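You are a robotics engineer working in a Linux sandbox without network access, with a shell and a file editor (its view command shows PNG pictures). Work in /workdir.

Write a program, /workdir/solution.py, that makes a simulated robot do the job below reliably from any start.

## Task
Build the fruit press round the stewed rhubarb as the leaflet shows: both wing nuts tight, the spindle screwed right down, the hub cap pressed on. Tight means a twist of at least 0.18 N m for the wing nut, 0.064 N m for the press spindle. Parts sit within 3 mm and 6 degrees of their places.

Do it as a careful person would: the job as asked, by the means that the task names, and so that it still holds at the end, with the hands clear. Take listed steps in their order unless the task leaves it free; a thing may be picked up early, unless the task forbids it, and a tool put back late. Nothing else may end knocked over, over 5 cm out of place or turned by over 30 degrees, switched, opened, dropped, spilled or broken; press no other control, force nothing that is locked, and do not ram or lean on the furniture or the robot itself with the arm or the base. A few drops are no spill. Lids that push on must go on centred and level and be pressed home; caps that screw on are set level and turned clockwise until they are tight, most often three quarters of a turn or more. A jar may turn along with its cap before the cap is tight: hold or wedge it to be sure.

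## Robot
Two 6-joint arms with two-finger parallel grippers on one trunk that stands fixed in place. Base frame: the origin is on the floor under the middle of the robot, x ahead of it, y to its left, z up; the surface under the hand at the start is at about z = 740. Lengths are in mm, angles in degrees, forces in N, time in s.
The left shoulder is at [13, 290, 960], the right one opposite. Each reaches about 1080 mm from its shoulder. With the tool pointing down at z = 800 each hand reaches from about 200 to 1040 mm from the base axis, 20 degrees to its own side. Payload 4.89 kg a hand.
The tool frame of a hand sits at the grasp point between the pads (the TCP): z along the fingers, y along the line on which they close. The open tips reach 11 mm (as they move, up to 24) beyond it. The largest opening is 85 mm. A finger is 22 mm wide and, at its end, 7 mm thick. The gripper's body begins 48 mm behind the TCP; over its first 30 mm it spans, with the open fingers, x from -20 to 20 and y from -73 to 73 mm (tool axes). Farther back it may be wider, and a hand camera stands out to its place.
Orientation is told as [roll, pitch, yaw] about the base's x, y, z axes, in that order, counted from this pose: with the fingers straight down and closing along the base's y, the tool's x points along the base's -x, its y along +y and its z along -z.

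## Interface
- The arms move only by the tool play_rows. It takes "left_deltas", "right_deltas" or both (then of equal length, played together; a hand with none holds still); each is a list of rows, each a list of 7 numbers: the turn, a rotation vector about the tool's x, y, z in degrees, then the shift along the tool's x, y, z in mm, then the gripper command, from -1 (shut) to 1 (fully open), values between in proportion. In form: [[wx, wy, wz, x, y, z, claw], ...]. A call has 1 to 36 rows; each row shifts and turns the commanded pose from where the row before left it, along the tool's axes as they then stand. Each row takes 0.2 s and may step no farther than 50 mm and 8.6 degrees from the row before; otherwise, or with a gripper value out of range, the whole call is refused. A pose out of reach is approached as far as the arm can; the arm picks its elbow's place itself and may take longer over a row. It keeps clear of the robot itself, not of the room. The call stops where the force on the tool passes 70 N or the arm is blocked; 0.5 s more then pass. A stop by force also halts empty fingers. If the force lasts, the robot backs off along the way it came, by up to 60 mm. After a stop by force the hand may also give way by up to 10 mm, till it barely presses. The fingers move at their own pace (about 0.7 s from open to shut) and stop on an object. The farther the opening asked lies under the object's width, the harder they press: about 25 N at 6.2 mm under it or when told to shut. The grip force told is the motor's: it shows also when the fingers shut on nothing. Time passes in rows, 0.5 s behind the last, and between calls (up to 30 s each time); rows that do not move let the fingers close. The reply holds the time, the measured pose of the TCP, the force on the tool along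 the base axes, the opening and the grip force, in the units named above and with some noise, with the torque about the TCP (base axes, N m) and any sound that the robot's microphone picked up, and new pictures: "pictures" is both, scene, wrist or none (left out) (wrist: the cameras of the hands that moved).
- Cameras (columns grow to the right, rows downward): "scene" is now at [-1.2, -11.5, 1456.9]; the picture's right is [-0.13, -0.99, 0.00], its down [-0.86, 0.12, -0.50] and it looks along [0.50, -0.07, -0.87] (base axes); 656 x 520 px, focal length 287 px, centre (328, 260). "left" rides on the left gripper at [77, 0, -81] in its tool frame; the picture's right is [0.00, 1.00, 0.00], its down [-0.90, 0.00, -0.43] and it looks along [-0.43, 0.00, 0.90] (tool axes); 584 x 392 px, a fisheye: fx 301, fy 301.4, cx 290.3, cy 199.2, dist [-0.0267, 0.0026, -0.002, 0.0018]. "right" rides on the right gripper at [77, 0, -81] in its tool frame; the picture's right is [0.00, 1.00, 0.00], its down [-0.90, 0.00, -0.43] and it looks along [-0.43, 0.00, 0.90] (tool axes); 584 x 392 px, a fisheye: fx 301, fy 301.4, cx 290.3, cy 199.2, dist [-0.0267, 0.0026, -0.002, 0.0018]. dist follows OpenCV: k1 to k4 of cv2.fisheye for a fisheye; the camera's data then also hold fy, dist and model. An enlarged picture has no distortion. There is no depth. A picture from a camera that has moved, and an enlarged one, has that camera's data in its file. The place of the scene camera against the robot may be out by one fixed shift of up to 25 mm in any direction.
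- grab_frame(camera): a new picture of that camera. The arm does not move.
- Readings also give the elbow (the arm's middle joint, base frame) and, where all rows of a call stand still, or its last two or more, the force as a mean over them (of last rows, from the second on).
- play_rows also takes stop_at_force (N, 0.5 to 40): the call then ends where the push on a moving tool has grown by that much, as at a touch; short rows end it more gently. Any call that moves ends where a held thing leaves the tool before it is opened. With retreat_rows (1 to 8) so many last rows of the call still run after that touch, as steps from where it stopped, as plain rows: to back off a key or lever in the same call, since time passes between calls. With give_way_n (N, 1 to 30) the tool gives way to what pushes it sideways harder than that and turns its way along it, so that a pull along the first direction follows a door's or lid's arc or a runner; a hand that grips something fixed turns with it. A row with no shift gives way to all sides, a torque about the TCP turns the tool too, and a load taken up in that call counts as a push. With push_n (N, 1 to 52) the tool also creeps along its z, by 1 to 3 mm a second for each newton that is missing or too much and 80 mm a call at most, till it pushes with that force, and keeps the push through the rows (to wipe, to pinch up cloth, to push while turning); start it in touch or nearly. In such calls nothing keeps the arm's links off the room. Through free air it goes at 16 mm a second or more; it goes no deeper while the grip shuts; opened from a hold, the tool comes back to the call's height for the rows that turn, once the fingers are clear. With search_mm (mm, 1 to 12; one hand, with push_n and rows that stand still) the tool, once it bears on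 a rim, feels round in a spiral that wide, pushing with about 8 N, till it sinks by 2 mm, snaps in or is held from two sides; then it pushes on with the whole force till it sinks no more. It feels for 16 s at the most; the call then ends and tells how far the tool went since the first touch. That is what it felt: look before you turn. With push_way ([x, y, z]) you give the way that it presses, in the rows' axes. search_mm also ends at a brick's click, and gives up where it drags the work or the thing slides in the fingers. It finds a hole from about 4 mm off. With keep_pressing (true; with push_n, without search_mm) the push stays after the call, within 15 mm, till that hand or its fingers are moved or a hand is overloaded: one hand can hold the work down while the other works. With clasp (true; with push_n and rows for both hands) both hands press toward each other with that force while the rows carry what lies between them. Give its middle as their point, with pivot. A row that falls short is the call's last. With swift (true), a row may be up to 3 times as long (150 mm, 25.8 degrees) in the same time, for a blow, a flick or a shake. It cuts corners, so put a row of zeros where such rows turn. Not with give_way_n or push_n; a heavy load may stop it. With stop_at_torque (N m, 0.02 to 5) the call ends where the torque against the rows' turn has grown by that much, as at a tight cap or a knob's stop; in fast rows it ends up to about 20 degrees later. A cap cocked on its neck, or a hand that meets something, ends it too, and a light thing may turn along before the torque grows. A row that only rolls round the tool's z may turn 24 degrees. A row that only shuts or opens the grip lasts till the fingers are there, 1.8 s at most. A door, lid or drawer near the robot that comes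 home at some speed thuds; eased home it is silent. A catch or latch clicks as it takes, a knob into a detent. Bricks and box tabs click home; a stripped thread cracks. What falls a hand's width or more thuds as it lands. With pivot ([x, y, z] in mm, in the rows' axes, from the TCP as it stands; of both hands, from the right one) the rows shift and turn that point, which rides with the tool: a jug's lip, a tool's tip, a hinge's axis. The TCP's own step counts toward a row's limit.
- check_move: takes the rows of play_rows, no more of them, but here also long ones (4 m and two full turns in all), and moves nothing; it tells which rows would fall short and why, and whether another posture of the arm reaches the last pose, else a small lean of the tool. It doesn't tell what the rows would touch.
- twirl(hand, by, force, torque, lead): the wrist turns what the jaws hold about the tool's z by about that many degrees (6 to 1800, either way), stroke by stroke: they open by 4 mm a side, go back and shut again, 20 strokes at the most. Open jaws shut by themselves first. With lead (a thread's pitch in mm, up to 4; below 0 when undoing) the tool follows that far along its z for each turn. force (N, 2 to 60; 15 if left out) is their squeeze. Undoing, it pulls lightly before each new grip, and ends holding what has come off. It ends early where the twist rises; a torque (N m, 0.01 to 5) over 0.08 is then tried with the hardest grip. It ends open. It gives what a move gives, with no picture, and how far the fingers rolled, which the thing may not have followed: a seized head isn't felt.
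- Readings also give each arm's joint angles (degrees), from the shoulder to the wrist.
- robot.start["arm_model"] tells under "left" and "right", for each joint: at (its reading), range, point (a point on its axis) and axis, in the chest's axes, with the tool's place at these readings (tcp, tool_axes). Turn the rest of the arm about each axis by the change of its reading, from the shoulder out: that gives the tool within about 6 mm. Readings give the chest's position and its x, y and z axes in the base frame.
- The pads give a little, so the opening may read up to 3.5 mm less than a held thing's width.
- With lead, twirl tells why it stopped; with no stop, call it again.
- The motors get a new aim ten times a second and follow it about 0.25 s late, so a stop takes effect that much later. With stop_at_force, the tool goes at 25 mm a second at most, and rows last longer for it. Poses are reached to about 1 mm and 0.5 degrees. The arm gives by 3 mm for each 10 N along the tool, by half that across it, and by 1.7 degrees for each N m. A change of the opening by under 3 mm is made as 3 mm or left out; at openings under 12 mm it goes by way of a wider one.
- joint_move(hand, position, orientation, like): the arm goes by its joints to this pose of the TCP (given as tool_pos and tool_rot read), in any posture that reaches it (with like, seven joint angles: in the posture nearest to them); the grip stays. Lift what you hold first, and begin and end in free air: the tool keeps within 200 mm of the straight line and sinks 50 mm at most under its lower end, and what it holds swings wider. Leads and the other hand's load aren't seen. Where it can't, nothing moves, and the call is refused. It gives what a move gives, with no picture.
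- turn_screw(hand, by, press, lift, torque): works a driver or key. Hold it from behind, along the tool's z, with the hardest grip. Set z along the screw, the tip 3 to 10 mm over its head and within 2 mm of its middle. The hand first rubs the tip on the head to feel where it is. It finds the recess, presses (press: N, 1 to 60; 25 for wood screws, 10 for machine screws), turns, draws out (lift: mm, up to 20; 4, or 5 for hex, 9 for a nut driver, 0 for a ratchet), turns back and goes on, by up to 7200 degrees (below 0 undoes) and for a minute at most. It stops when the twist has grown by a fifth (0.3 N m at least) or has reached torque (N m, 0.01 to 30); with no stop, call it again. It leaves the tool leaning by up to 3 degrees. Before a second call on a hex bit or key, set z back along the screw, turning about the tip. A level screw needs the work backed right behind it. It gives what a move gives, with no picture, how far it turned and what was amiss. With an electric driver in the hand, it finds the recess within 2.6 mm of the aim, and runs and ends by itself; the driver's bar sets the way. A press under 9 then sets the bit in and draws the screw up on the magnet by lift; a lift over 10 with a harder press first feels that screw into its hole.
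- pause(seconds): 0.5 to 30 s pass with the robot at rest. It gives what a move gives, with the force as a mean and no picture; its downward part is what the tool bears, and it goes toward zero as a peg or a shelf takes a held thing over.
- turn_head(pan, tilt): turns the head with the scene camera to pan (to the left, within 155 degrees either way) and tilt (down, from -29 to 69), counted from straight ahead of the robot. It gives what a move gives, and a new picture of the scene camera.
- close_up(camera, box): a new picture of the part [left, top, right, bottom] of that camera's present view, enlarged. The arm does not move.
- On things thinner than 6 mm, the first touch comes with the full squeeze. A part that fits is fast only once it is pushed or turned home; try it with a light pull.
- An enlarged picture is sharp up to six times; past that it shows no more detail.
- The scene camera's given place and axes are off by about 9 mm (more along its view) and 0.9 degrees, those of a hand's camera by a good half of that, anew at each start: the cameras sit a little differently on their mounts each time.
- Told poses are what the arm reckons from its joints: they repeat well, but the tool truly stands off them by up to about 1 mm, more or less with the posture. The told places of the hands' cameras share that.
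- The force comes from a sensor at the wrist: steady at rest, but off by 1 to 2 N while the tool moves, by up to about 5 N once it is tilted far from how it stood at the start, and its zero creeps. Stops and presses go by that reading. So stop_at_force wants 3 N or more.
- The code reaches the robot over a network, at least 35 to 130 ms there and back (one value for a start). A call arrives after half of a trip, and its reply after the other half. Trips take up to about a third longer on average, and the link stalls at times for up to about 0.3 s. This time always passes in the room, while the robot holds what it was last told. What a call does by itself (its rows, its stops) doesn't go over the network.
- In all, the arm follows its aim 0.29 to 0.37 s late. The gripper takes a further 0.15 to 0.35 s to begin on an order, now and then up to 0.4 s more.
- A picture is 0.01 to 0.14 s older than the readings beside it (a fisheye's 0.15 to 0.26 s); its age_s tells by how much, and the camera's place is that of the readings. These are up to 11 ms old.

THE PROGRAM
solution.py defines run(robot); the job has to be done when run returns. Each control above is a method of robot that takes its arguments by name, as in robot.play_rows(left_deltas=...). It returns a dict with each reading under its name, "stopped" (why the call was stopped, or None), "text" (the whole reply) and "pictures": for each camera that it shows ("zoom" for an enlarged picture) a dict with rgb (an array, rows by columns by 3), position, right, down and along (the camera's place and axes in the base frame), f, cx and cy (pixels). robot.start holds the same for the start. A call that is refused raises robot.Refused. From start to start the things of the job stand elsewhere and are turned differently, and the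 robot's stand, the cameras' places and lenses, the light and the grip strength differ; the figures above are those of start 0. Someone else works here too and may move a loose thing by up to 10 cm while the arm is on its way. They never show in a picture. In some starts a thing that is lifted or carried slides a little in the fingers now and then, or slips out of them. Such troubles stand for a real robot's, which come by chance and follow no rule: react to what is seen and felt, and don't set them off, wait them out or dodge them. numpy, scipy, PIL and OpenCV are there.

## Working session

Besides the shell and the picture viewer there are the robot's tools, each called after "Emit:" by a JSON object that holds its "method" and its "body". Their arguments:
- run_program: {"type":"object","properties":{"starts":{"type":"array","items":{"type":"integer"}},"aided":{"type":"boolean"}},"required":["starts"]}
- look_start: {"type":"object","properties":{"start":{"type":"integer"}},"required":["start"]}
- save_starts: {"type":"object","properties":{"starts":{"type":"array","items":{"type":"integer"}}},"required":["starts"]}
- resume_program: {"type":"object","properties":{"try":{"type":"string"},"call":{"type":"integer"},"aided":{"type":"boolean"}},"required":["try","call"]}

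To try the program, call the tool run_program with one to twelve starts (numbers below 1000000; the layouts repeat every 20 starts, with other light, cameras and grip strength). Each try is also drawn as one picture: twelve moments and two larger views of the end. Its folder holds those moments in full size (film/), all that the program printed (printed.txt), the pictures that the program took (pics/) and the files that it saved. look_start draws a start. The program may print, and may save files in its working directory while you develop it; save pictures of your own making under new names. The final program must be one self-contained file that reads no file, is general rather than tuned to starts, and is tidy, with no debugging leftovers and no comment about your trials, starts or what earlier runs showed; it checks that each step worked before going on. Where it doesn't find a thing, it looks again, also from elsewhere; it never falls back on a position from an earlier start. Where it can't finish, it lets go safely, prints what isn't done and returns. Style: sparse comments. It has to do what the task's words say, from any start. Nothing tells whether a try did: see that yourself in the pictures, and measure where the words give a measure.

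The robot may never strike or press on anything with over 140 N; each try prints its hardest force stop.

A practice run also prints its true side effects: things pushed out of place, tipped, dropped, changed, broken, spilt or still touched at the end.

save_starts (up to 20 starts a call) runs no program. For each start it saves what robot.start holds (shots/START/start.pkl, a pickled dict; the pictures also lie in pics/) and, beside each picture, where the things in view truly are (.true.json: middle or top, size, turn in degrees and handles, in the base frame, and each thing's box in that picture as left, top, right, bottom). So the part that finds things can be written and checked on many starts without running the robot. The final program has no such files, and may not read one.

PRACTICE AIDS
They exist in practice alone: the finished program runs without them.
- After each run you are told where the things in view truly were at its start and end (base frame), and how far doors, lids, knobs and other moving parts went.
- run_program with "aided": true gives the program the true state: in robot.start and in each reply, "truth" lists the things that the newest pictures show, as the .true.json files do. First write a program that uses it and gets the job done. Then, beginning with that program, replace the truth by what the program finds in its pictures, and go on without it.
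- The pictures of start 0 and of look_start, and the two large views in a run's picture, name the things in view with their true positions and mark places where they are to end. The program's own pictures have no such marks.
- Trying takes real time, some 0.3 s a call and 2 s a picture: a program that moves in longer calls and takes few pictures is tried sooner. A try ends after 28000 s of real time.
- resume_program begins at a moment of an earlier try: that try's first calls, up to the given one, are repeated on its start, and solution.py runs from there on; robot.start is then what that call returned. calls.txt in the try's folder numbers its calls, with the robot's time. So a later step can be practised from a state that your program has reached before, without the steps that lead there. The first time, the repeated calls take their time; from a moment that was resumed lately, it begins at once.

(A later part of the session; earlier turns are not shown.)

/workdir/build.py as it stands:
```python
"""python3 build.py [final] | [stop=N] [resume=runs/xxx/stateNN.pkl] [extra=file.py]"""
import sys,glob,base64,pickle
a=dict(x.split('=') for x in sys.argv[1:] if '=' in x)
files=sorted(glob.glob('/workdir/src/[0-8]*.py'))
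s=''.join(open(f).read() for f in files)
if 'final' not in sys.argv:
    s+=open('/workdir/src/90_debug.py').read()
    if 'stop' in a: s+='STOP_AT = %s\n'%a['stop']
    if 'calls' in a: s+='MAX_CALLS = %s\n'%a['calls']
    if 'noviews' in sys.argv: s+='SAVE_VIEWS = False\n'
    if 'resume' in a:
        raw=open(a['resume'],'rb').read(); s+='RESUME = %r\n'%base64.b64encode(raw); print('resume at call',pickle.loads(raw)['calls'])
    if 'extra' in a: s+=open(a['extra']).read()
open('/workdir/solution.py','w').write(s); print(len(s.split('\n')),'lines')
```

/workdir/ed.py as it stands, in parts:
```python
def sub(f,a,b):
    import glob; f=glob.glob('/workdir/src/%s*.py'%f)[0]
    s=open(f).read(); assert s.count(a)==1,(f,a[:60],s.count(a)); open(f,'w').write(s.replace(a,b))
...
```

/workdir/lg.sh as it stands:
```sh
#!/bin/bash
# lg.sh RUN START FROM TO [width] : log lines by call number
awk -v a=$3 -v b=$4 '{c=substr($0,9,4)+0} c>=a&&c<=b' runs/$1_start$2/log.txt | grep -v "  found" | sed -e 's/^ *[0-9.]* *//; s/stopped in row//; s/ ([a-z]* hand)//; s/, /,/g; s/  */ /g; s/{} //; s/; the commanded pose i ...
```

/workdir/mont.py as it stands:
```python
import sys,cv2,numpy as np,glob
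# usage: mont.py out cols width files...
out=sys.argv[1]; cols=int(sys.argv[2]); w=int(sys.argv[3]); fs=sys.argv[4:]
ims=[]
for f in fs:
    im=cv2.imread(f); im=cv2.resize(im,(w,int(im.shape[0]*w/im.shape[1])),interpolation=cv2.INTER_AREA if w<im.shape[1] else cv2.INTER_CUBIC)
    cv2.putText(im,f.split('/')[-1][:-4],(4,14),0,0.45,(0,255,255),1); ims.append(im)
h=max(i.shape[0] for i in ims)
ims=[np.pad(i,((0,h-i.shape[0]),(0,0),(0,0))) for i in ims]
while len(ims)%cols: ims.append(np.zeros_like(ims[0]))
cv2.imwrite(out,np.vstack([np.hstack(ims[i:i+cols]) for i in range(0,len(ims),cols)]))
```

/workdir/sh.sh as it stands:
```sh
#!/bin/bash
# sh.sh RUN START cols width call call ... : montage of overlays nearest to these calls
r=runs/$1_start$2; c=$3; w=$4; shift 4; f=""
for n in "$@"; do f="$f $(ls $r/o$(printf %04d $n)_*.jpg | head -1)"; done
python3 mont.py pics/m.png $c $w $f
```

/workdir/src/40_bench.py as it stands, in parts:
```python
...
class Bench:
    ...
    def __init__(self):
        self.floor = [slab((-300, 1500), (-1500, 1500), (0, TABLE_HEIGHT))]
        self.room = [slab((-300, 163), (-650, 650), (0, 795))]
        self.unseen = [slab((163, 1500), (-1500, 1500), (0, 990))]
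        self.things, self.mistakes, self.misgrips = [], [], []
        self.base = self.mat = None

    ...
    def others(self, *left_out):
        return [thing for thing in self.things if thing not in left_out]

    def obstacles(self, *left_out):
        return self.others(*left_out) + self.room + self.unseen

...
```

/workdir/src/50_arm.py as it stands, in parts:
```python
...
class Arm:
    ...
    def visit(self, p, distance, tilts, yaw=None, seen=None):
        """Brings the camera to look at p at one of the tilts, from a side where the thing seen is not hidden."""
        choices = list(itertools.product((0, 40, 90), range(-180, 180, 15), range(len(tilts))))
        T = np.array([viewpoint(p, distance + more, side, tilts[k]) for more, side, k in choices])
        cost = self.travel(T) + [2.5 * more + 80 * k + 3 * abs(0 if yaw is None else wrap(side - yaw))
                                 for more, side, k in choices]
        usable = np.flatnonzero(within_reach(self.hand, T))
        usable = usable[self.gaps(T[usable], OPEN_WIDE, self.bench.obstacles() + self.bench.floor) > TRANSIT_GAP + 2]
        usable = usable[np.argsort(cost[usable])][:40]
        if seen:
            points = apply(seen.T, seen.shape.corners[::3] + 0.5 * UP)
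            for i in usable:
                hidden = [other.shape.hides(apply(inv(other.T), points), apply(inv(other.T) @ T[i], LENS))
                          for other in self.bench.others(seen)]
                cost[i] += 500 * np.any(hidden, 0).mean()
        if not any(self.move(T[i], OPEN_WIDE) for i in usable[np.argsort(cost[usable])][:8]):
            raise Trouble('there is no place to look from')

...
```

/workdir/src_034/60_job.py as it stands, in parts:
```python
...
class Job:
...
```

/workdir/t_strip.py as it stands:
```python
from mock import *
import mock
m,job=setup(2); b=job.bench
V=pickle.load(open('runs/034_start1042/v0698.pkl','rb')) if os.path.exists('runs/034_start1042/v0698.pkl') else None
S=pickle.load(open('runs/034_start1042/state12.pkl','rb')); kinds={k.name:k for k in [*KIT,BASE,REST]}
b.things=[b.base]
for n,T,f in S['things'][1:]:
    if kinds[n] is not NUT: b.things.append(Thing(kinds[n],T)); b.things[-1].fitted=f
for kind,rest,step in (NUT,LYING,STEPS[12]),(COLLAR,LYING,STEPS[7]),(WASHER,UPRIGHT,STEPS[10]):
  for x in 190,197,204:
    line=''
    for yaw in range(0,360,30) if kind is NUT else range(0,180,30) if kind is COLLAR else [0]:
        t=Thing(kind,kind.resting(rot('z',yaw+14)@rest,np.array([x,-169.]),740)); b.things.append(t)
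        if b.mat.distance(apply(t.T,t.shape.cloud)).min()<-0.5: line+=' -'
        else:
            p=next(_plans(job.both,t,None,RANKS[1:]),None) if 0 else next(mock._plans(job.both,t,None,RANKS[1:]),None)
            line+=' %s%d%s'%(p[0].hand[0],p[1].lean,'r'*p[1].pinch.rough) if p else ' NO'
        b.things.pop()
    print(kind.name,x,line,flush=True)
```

```bash
cd /workdir && cat mockall.sh; timeout 570 ./mockall.sh 0 2 7 9 11 12 16 4 2>&1 | cut -c1-600
```

```text
#!/bin/bash
export OMP_NUM_THREADS=1; mkdir -p /tmp/mk; for s in "$@"; do echo $s; done | xargs -P2 -I{} sh -c 'timeout 250 python3 mock.py {} > /tmp/mk/{}.txt 2>&1'
for s in "$@"; do tr -d '\n' < /tmp/mk/$s.txt | sed -e 's/ \[[a-z]*->own tilt [0-9]*\]//g; s/\( TROUBLE[^;]*;\)\1*/\1/g; s/  */ /g; s/\.0//g; s/\. /,/g; s/\.\]/]/g; s/ a0//g' | awk '{ if (length($0)>520) print substr($0,1,400) " ... " substr($0,length($0)-110); else print }'; done
0 (board l l12 d7) (block l l0 d7) (pad r l-12 d3) (collar r l-12 d7) (collar r l24 d7 a4) (washer r l0 d3 a4) [nut->[ 402,-370] tilt 63] [nut->[ 421,-427] tilt 64] [spindle->[ 491,-223] tilt 82] done 17 sim 1271 calls 726 cpu 68
2 (board l l12 d7) (block l l12 d5) (collar r l-24 d7 a-4) (collar r l-24 d7 a-4) (nut l l0 d2) [nut->[391,246] tilt 62] NUDGE True [ 80,-29] tilt 24 [nut->[ 442,-381] tilt 68] done 17 sim 1261 calls 724 cpu 67
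7 (block r l-24 d5) (pad r l-12 d1.5 a4) [nut->[ 413,-337] tilt 64] (nut r l12 d5 a-2 rough) [nut->[ 428,-372] tilt 12] [nut->[ 419,-376] tilt 64] (spindle r l-12 d7) (spindle r l0 d6 a-4 rough) (spindle r l-12 d7 a-4) [spindle->[ 419,-352] tilt 0] (spindle r l-12 d7 a-4) [spindle->[ 489,-172] tilt 79] done 17 sim 1277 calls 760 cpu 69
9 (block r l12 d5) (block l l0 d7) (collar r l24 d7) (nut r l0 d6 rough) [nut->[ 424,-469] tilt 0] [nut->[ 421,-478] tilt 64] done 17 sim 1203 calls 704 cpu 60
11 (board r l0 d7) (block l l0 d7) (collar r l-24 d5) (collar r l-12 d7) (nut l l0 d2) [nut->[392,247] tilt 62] (nut l l0 d6) [nut->[ 375,-294] tilt 59] (spindle r l-12 d7 a-4) (spindle r l0 d6 rough) (spindle r l-12 d7) [spindle->[468,229] tilt 0] (spindle l l36 d7) [spindle->[ 497,-177] tilt 55] done 17 sim 1340 calls 756 cpu 68
12 (block r l-24 d5) (pad r l24 d3 a4) (collar r l-12 d7) [nut->[ 416,-456] tilt 66] [nut->[ 416,-476] tilt 65] (cap r l-12 d4.5) [cap->[ 465,-505] tilt 68] [cap->[ 456,-502] tilt 64] done 17 sim 1279 calls 742 cpu 71
16 (board l l12 d7) (block l l-12 d7) (block r l12 d7) (pad r l-24 d1.5) (collar r l-12 d7) [nut->[ 434,-420] tilt 63] (nut r l0 d6 a-2) [nut->[ 418,-430] tilt 67] (spindle r l-12 d3) (spindle r l0 d6 rough) (spindle r l-12 d7) [spindle->[464,177] tilt 0] (spindle l l36 d7) [spindle->[ 493,-226] tilt 54] done 17 sim 1281 calls 746 cpu 71
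4 (pad r l-12 d3) (collar r l0 d7 a4) (collar r l24 d7 a4) [nut->[ 452,-427] tilt 67] (nut r l0 d6 a-4) [nut->[ 456,-429] tilt 65] (spindle r l-12 d7) (spindle r l0 d6 rough) [spindle->[ 541,-220] tilt 89] (cap r l-24 d1.5 a-4) [cap->[ 521,-452] tilt 56] [cap->[ 527,-452] tilt 64] done 17 sim 1299 calls 764 cpu 70
```

```bash
cd /workdir && sed -n 549,553p runs/034_start1042/calls.txt | cut -c1-150; cat > x_here.py <<'E'
_ji2 = Job.__init__
def ji2(self, robot):
    _ji2(self, robot)
    for a in self.arms.values(): a.aim, a.opening = a.tool, min(85, round(a.gap))
Job.__init__ = ji2
E
python3 build.py resume=runs/034_start1042/state12.pkl stop=14 calls=1300 extra=x_here.py
```

```text
549 959.5 s check_move
550 962.1 s play_rows
551 962.2 s close_up
552 965.2 s check_move
553 968.8 s play_rows
resume at call 514
2234 lines
```

Emit:
{"method": "resume_program", "body": {"try": "034_start1042", "call": 551}}

```text
start 1042: the program ran to its end; ended at 2871 s after 787 calls; force stops 0; side effects: none; picture: runs/036_start1042/film.png
truly, at the start (base frame, mm): juice pan middle [300.0, 209.0, 761.0], turned -173.0 degrees; press basket middle [480.0, 215.0, 786.0], turned -90.0 degrees; half-round board middle [305.0, 349.0, 764.0], turned 0.0 degrees; pressing block middle [227.0, 9.0, 759.0], turned 3.0 degrees; spacer collar middle [224.0, -323.0, 761.0], turned -37.0 degrees; thick washer middle [395.0, -180.0, 758.0], turned -90.0 degrees; half-round board middle [529.0, 346.0, 764.0], turned -93.0 degrees; pressing block middle [326.0, -281.0, 759.0], turned 178.0 degrees; spacer collar middle [240.0, -373.0, 761.0], turned -123.0 degrees; thick washer middle [395.0, -240.0, 758.0], turned -90.0 degrees; pressure pad middle [367.0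, -451.0, 747.0], turned 0.0 degrees; cross beam middle [500.0, -10.0, 759.0], turned -90.0 degrees; hand wheel middle [485.0, -290.0, 759.0], turned -90.0 degrees; wing nut middle [279.0, -248.0, 757.0], turned -12.0 degrees; wing nut middle [292.0, -431.0, 748.0], turned 78.0 degrees; press spindle middle [490.0, -190.0, 797.0], turned -90.0 degrees
truly, at the end (base frame, mm): juice pan middle [341.0, -10.0, 785.0], turned 150.0 degrees; press basket middle [342.0, -9.0, 814.0], turned -30.0 degrees; half-round board middle [364.0, -9.0, 837.0], turned -90.0 degrees; pressing block middle [341.0, 10.0, 863.0], turned -90.0 degrees; thick washer middle [341.0, 90.0, 920.0], turned -60.0 degrees; half-round board middle [317.0, -10.0, 837.0], turned 90.0 degrees; pressing block middle [341.0, -29.0, 863.0], turned -90.0 degrees; spacer collar middle [340.0, -109.0, 887.0], turned -32.0 degrees; thick washer middle [340.0, -109.0, 920.0], turned -60.0 degrees; pressure pad middle [340.0, -10.0, 880.0], turned 75.0 degrees; cross beam middle [341.0, -9.0, 909.0], turned -90.0 degrees; hand wheel middle [485.0, -290.0, 759.0], turned -90.0 degrees; wing nut middle [197.0, -169.0, 748.0], turned 44.0 degrees; wing nut middle [340.0, 90.0, 933.0], turned 72.0 degrees; press spindle middle [490.0, -190.0, 797.0], turned -90.0 degrees; hub cap middle [387.0, -355.0, 756.0], turned -59.0 degrees
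```

```bash
cd /workdir; grep -v "^ *[0-9.]* *[0-9]*  *\. " runs/036_start1042/log.txt | cut -c1-190 | grep -v "found \(press\|hand\|hub\|spindle\|stand\|washer\)" | head -70
```

```text
    0.0  516 === STEP 12 wing nut wall 867 cpu 1
  976.9  524 inspect wing nut 0.00 [ 279.8 -236.2  757.6] tilt 88.4 yaw -14.5 moved 0.0 0.0 miss 342.9 -183.1 88.4 roll 15
  976.9  524 SURVEY
 1009.1  545   found wing nut [ 196.6 -168.1  748.4] tilt 89 yaw 46
 1009.1  545   found wing nut [ 208.8 -157.3  747.8] tilt 1 yaw 53
 1058.0  555 inspect wing nut 0.90 [ 189.6 -161.2  748.5] tilt 90.1 yaw 44.1 moved 22.8 94.0 miss 296.3 -192.5 90.1 roll -18
 1058.0  555 - pick right
 1058.0  555 plan right pinch [ 0.  0. 17.] facing 1 lean 0 depth 1.3 aside 0 wing nut [383.  256.8 772.5] tilt 180.0 yaw 104.1
 1058.0  555 plan right pinch [0. 0. 9.] facing 1 lean 12 depth 5 aside 0 wing nut [ 198.7 -164.9  768.2] tilt 168.0 yaw -135.9
 1091.7  561 inspect wing nut 0.59 [ 189.9 -160.8  748.3] tilt 89.8 yaw 42.8 moved 0.3 5.4 miss 295.9 -192.7 89.8 roll -11
 1091.7  561 - nudge right
 1091.7  561 SURVEY
 1142.5  584   found wing nut [ 292.  -429.3  747.1] tilt 93 yaw 78
 1142.5  584   found wing nut [ 197.7 -168.7  749. ] tilt 93 yaw 37
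 1142.5  584 - recover left
 1181.2  593 inspect wing nut 0.64 [ 189.6 -160.9  748.9] tilt 90.5 yaw 43.4 moved 2.0 17.6 miss 296.1 -192.3 90.5 roll -18
 1181.2  593 SURVEY
 1233.1  614   found wing nut [ 291.7 -430.   747.7] tilt 92 yaw 78
 1233.1  614   found wing nut [ 187.5 -175.8  750.3] tilt 89 yaw -120
 1281.6  624 inspect wing nut 0.91 [ 189.7 -161.1  748.2] tilt 89.0 yaw 44.1 moved 21.4 164.3 miss 296.0 -192.6 89.0 roll -17
 1281.6  624 - pick right
 1281.6  624 plan right pinch [ 0.  0. 17.] facing 1 lean 0 depth 1.3 aside 0 wing nut [378.6 250.8 773.2] tilt 180.0 yaw 164.1
 1281.6  624 plan right pinch [0. 0. 9.] facing 1 lean 12 depth 5 aside 0 wing nut [ 198.9 -164.8  768.3] tilt 168.0 yaw -135.5
 1297.7  629 last look 0.97 [ 189.6 -161.1  749.1] tilt 89.0 yaw 43.6 moved 0.1 0.6
 1303.8  633 TROUBLE in pick : the fingers missed the wing nut
 1303.8  633 - recover right
 1314.5  640 inspect wing nut 0.70 [ 189.9 -161.1  748.2] tilt 89.6 yaw 43.2 moved 1.0 1.9 miss 296.1 -192.8 89.6 roll -19
 1314.5  640 - pick right
 1314.5  640 plan right pinch [ 0.  0. 17.] facing 1 lean 0 depth 1.3 aside 0 wing nut [378.5 247.7 772.5] tilt 180.0 yaw -166.8
 1314.5  640 plan right pinch [0. 0. 9.] facing 1 lean 12 depth 5 aside 0 wing nut [ 199.  -164.9  768.1] tilt 168.0 yaw -136.6
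 1340.6  642    check: right hand would fall short: row 6 (row 6: the arm would meet the robot's body; short by 4.0 mm and 0.0 degrees; another posture of the arm reaches the last pose)
 1340.6  643    check: right hand would fall short: row 6 (row 6: the arm would meet the robot's body; short by 4.0 mm and 0.0 degrees; another posture of the arm reaches the last pose)
 1340.6  644    check: right hand would fall short: row 6 (row 6: the arm would meet the robot's body; short by 4.0 mm and 0.0 degrees; another posture of the arm reaches the last pose)
 1340.6  644 plan left pinch [ 0.  0. 17.] facing 1 lean 0 depth 1.3 aside 0 wing nut [383.1 255.1 772.5] tilt 180.0 yaw 103.2
 1340.6  644 plan left pinch [0. 0. 9.] facing 0 lean -12 depth 5 aside 0 wing nut [ 199.  -164.9  768.1] tilt 168.0 yaw 43.4
 1358.0  653 last look 0.81 [ 190.2 -160.1  749.1] tilt 89.7 yaw 43.1 moved 1.1 0.1
 1364.7  658 TROUBLE in pick : the arm fell short
 1364.7  658 - recover left
 1381.7  667 inspect wing nut 0.69 [ 190.  -161.   747.8] tilt 89.8 yaw 43.4 moved 1.5 0.3 miss 295.9 -193.2 89.8 roll -18
 1381.7  667 - nudge right
 1381.7  667 - pick right
 1381.7  667 plan right pinch [ 0.  0. 17.] facing 1 lean 0 depth 1.3 aside 0 wing nut [378.5 247.7 772.5] tilt 180.0 yaw -166.6
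 1381.7  667 plan right pinch [0. 0. 9.] facing 1 lean 12 depth 6 aside 0 wing nut [ 199.  -164.9  767.9] tilt 168.0 yaw -136.6
 1405.5  669    check: right hand would fall short: row 6 (row 6: the arm would meet the robot's body; short by 4.0 mm and 0.0 degrees; another posture of the arm reaches the last pose)
 1405.5  670    check: right hand would fall short: row 6 (row 6: the arm would meet the robot's body; short by 4.0 mm and 0.0 degrees; another posture of the arm reaches the last pose)
 1405.5  671    check: right hand would fall short: row 6 (row 6: the arm would meet the robot's body; short by 4.0 mm and 0.0 degrees; another posture of the arm reaches the last pose)
 1405.5  671 plan left pinch [ 0.  0. 17.] facing 1 lean 0 depth 1.3 aside 0 wing nut [383.1 255.1 772.5] tilt 180.0 yaw 103.4
 1405.5  671 plan left pinch [0. 0. 9.] facing 0 lean -12 depth 6 aside 0 wing nut [ 199.  -164.9  767.9] tilt 168.0 yaw 43.4
 1410.8  674    check: left hand would fall short: row 9 (row 9: the arm would meet the robot's body; short by 4.0 mm and 0.0 degrees; another posture of the arm reaches the last pose)
 1410.8  675    check: left hand would fall short: row 9 (row 9: the arm would meet the robot's body; short by 4.0 mm and 0.0 degrees; another posture of the arm reaches the last pose)
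 1419.2  679 last look 0.72 [ 190.2 -160.   749.9] tilt 89.8 yaw 42.7 moved 1.0 0.6
 1425.7  684 TROUBLE in pick : the arm fell short
 1425.7  684 - recover left
 1442.7  693 inspect wing nut 0.68 [ 189.8 -161.1  748. ] tilt 89.9 yaw 43.5 moved 2.2 0.9 miss 296.1 -193.0 89.8 roll -19
 1442.7  693 - nudge right
 1442.7  693 - pick right
 1442.7  693 plan right pinch [ 0.  0. 17.] facing 1 lean 0 depth 1.3 aside 0 wing nut [378.5 247.7 772.3] tilt 180.0 yaw -166.5
 1442.7  693 plan right pinch [0. 0. 9.] facing 1 lean 12 depth 5 aside 0 wing nut [ 198.9 -164.8  768.5] tilt 168.0 yaw -136.4
 1474.7  698 last look 0.99 [ 189.4 -161.2  749.6] tilt 89.9 yaw 43.6 moved 0.4 0.1
 1480.8  702 TROUBLE in pick : the fingers missed the wing nut
 1480.8  702 - recover right
 1491.5  709 inspect wing nut 0.68 [ 189.9 -160.9  748.3] tilt 89.5 yaw 43.4 moved 1.4 0.5 miss 295.9 -192.7 89.5 roll -19
 1491.5  709 - nudge right
 1491.5  709 - pick right
 1491.5  709 plan right pinch [ 0.  0. 17.] facing 1 lean 0 depth 1.3 aside 0 wing nut [378.5 247.7 772.3] tilt 180.0 yaw -166.6
 1491.5  709 plan right pinch [0. 0. 9.] facing 1 lean 12 depth 6 aside 0 wing nut [ 198.9 -164.8  768.2] tilt 168.0 yaw -136.5
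 1521.0  711    check: right hand would fall short: row 6 (row 6: the arm would meet the robot's body; short by 4.0 mm and 0.0 degrees; another posture of the arm reaches the last pose)
 1521.0  712    check: right hand would fall short: row 6 (row 6: the arm would meet the robot's body; short by 4.0 mm and 0.0 degrees; another posture of the arm reaches the last pose)
 1521.0  713    check: right hand would fall short: row 6 (row 6: the arm would meet the robot's body; short by 4.0 mm and 0.0 degrees; another posture of the arm reaches the last pose)
 1521.0  713 plan left pinch [ 0.  0. 17.] facing 1 lean 0 depth 1.3 aside 0 wing nut [383.1 255.1 772.3] tilt 180.0 yaw 103.4
```

```bash
cd /workdir && ./lg.sh 036 1042 624 634 220; ./lg.sh 036 1042 650 659 220; ./sh.sh 036 1042 3 420 554 555 629 560 561 653
```

```text
624 inspect wing nut 0.91 [ 189.7 -161.1 748.2] tilt 89.0 yaw 44.1 moved 21.4 164.3 miss 296.0 -192.6 89.0 roll -17
624 - pick right
624 plan right pinch [ 0. 0. 17.] facing 1 lean 0 depth 1.3 aside 0 wing nut [378.6 250.8 773.2] tilt 180.0 yaw 164.1
624 plan right pinch [0. 0. 9.] facing 1 lean 12 depth 5 aside 0 wing nut [ 198.9 -164.8 768.3] tilt 168.0 yaw -135.5
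625 . r 1 [197.8,-158.7,837.8] [-0.1,-9.4,-119.9] F [-1.0,0.6,0.8] T [-0.05,-0.15,0.03] gap 26.4 0.1 
627 . r 26 [202.4,-160.6,869.2] [-0.1,12.0,44.5] F [-0.7,0.1,0.7] T [0.03,-0.12,-0.01] gap 26.4 0.1 
628 . r 7 [202.7,-160.6,789.6] [-0.1,12.0,44.5] F [-1.2,0.1,0.9] T [0.03,-0.18,0.01] gap 26.4 0.1 
629 last look 0.97 [ 189.6 -161.1 749.1] tilt 89.0 yaw 43.6 moved 0.1 0.6
630 . r 3 [201.4,-162.4,786.6] [-0.1,12.0,44.0] F [-0.9,0.4,0.9] T [-0.01,-0.13,0.02] gap 26.4 0.0 
631 . r 6 {force: 3.5} [199.2,-164.0,771.5] [-0.1,12.0,44.0] F [-1.1,0.2,1.1] T [0.02,-0.17,0.02] gap 26.4 0.0 ["right hand out of reach,approached as far as the arm can: row 5 (row 5: the arm would meet the robots body;
632 . r 4 [203.5,-160.6,795.5] [-0.1,12.0,44.0] F [-1.4,0.5,0.3] T [-0.05,-0.19,0.02] gap 26.4 0.0 
633 . r 3 [201.4,-161.3,789.0] [0.2,11.8,43.7] F [-0.6,0.3,0.6] T [-0.01,-0.1,0.01] gap 26.4 0.0 
633 TROUBLE in pick : the fingers missed the wing nut
633 - recover right
650 . l 20 [203.9,-163.7,1071.0] [0.3,-12.1,-136.7] F [-0.1,0.1,0.6] T [0.03,-0.05,0.05] gap 26.9 0.0 
651 . l 3 [201.9,-161.3,1068.8] [0.3,-12.1,-136.7] F [0.4,0.1,0.9] T [0.03,0.04,0.02] gap 26.9 0.1 
652 . l 10 [201.8,-161.6,788.2] [0.0,-12.0,-136.7] F [0.3,0.1,1.0] T [0.07,-0.02,0.04] gap 26.9 0.2 
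653 last look 0.81 [ 190.2 -160.1 749.1] tilt 89.7 yaw 43.1 moved 1.1 0.1
654 . l 3 [202.0,-161.5,786.4] [0.0,-12.0,-136.7] F [0.0,-0.2,0.6] T [0.08,-0.06,0.03] gap 26.9 0.1 
655 . l 6 {force: 3.5} [199.5,-163.2,769.2] [0.1,-12.0,-136.7] F [0.3,0.0,0.5] T [0.04,0.02,0.05] gap 26.9 0.1 ["left hand out of reach,approached as far as the arm can: row 6 (row 6: the arm would meet the robots body; 
656 . l 3 [199.6,-163.2,770.1] [0.1,-12.0,-136.7] F [-0.2,0.0,0.4] T [0.03,-0.04,0.05] gap 26.9 0.0 
657 . l 3 [199.6,-163.2,770.1] [0.1,-12.0,-136.7] F [-0.1,0.1,0.7] T [0.03,-0.04,0.04] gap 26.9 0.0 ["left hand out of reach,approached as far as the arm can: row 1 (row 1: the arm would meet the robots body; short by 5.
658 . l 3 [199.6,-163.2,770.1] [0.1,-12.0,-136.7] F [0.3,0.5,0.5] T [-0.04,0.02,0.04] gap 26.9 0.1 ["left hand out of reach,approached as far as the arm can: row 1 (row 1: the arm would meet the robots body; short by 5.0
658 TROUBLE in pick : the arm fell short
658 - recover leftls: cannot access 'runs/036_start1042/o0554_*.jpg': No such file or directory
ls: cannot access 'runs/036_start1042/o0560_*.jpg': No such file or directory
```

View /workdir/pics/m.png

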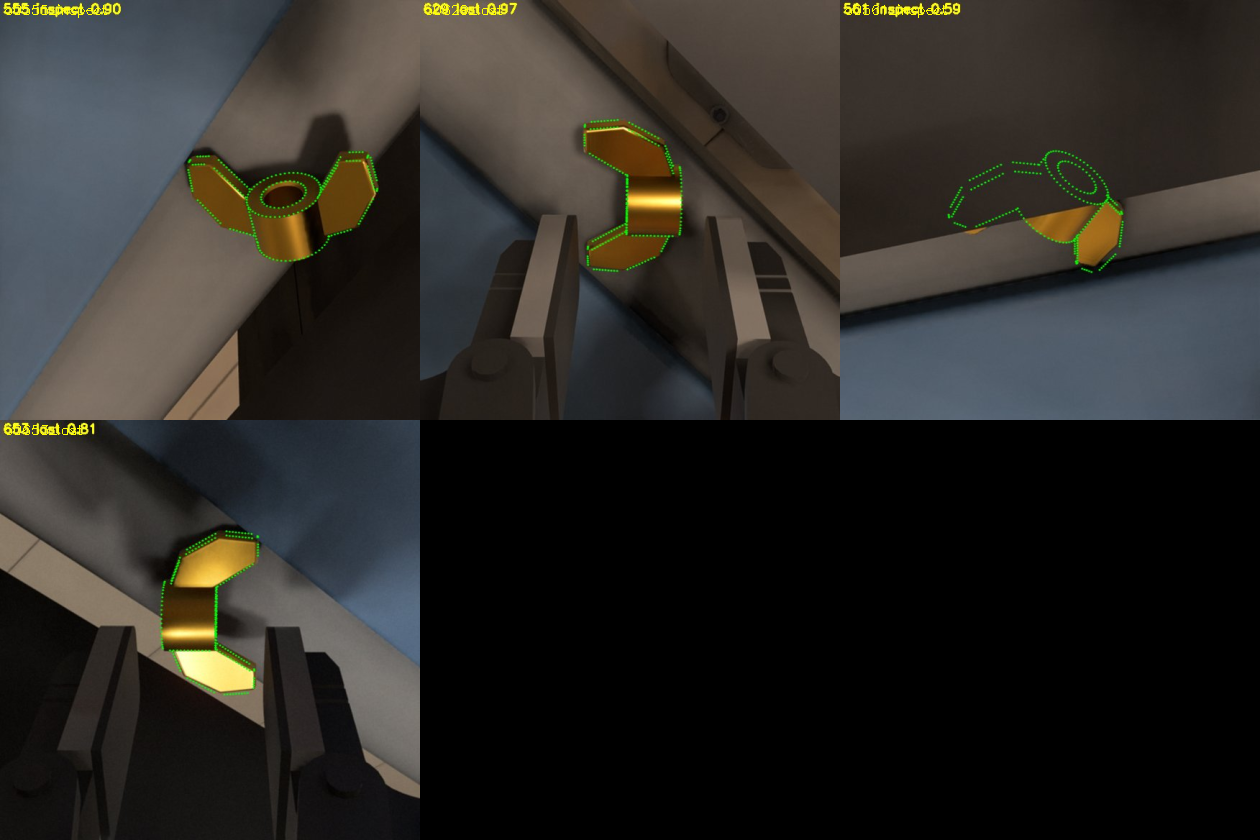

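```bash
cd /workdir && python3 - <<'E'
from ed import *
sub('40',"(0, 795))]","(0, 800))]")
sub('50',"for other in self.bench.others(seen)]","for other in self.bench.obstacles(seen)]")
E
grep -n "def hides" -A14 src/10_geometry.py | head -70; OMP_NUM_THREADS=1 timeout 300 python3 t_strip.py
```

```text
246:    def hides(self, P, eye):
247-        ray = unit(eye - P)
248-        near = np.linalg.norm(np.cross(self.middle - P, ray), axis=1) < self.reach
249-        hidden = np.zeros(len(P), bool)
250-        if near.any():
251-            hidden[near] = np.any([s.crossed(P[near], eye) for s in self.solids], 0)
252-        return hidden
253-
254-    def edges(self, eye):
255-        """Points and tangents of the edges that an eye sees."""
256-        found = [e for s in self.solids if s.drawn for e in s.edges(eye, self.spacing)]
257-        found += [circle_samples(np.array(c[:3], float), c[3], self.spacing) for c in self.circles]
258-        P, tangent = np.vstack([e[0] for e in found]), np.vstack([e[1] for e in found])
259-        seen = ~self.hides(P, eye)
260-        return P[seen], tangent[seen]
wing nut 190  l0r NO l0 l0 NO l0r l0r NO NO NO NO l0r
wing nut 197  l0r l-12r l0 l0 l12r l0r l0r l-12r l0 l0 l12r l0r
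wing nut 204  - - NO NO - - - NO l0 l0 NO -
spacer collar 190  l12r l24 l12 l12 l-24 l0r
spacer collar 197  l0r l24 l0 l0 l-12 l0r
spacer collar 204  l0r NO l0 l0 NO l0r
washer 190  l0
washer 197  l0
washer 204  l0
```

```bash
cd /workdir && timeout 570 ./mockall.sh 0 2 7 9 11 12 16 4 2>&1 | cut -c1-600
```

```text
0 (board l l12 d7) (block l l0 d7) (pad r l-12 d3) (collar r l-12 d7) (collar r l24 d7 a4) (washer r l0 d3 a4) [nut->[ 402,-370] tilt 63] [nut->[ 421,-427] tilt 64] [spindle->[ 491,-223] tilt 82] done 17 sim 1269 calls 726 cpu 76
2 (board l l12 d7) (block l l12 d5) (collar r l-24 d7 a-4) (collar r l-24 d7 a-4) (nut l l0 d2) [nut->[391,246] tilt 62] NUDGE True [ 80,-29] tilt 24 [nut->[ 442,-381] tilt 68] done 17 sim 1261 calls 724 cpu 77
7 (block r l-24 d5) (pad r l-12 d1.5 a4) [nut->[ 413,-337] tilt 64] (nut r l12 d5 a-2 rough) [nut->[ 428,-372] tilt 12] [nut->[ 419,-376] tilt 64] (spindle r l-12 d7) (spindle r l0 d6 a-4 rough) (spindle r l-12 d7 a-4) [spindle->[ 419,-352] tilt 0] (spindle r l-12 d7 a-4) [spindle->[ 489,-172] tilt 79] done 17 sim 1284 calls 759 cpu 78
9 (block r l12 d5) (block l l0 d7) (collar r l24 d7) (nut r l0 d6 rough) [nut->[ 424,-469] tilt 0] [nut->[ 421,-478] tilt 64] done 17 sim 1203 calls 704 cpu 69
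11 (board r l0 d7) (block l l0 d7) (collar r l-24 d5) (collar r l-12 d7) (nut l l0 d2) [nut->[392,247] tilt 62] (nut l l0 d6) [nut->[ 375,-294] tilt 59] (spindle r l-12 d7 a-4) (spindle r l0 d6 rough) (spindle r l-12 d7) [spindle->[468,229] tilt 0] (spindle l l36 d7) [spindle->[ 497,-177] tilt 55] done 17 sim 1340 calls 756 cpu 76
12 (block r l-24 d5) (pad r l24 d3 a4) (collar r l-12 d7) [nut->[ 416,-456] tilt 66] [nut->[ 416,-476] tilt 65] (cap r l-12 d4.5) [cap->[ 465,-505] tilt 68] [cap->[ 456,-502] tilt 64] done 17 sim 1279 calls 742 cpu 79
16 (board l l12 d7) (block l l-12 d7) (block r l12 d7) (pad r l-24 d1.5) (collar r l-12 d7) [nut->[ 434,-420] tilt 63] (nut r l0 d6 a-2) [nut->[ 418,-430] tilt 67] (spindle r l-12 d3) (spindle r l0 d6 rough) (spindle r l-12 d7) [spindle->[464,177] tilt 0] (spindle l l36 d7) [spindle->[ 493,-226] tilt 54] done 17 sim 1281 calls 746 cpu 76
4 (pad r l-12 d3) (collar r l0 d7 a4) (collar r l24 d7 a4) [nut->[ 452,-427] tilt 67] (nut r l0 d6 a-4) [nut->[ 456,-429] tilt 65] (spindle r l-12 d7) (spindle r l0 d6 rough) [spindle->[ 541,-220] tilt 89] (cap r l-24 d1.5 a-4) [cap->[ 521,-452] tilt 56] [cap->[ 527,-452] tilt 64] done 17 sim 1301 calls 764 cpu 77
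```

```bash
cd /workdir && python3 build.py; df -h /workdir | tail -1
```

```text
2226 lines
/dev/vda        252G   27G   55G  33% /
```

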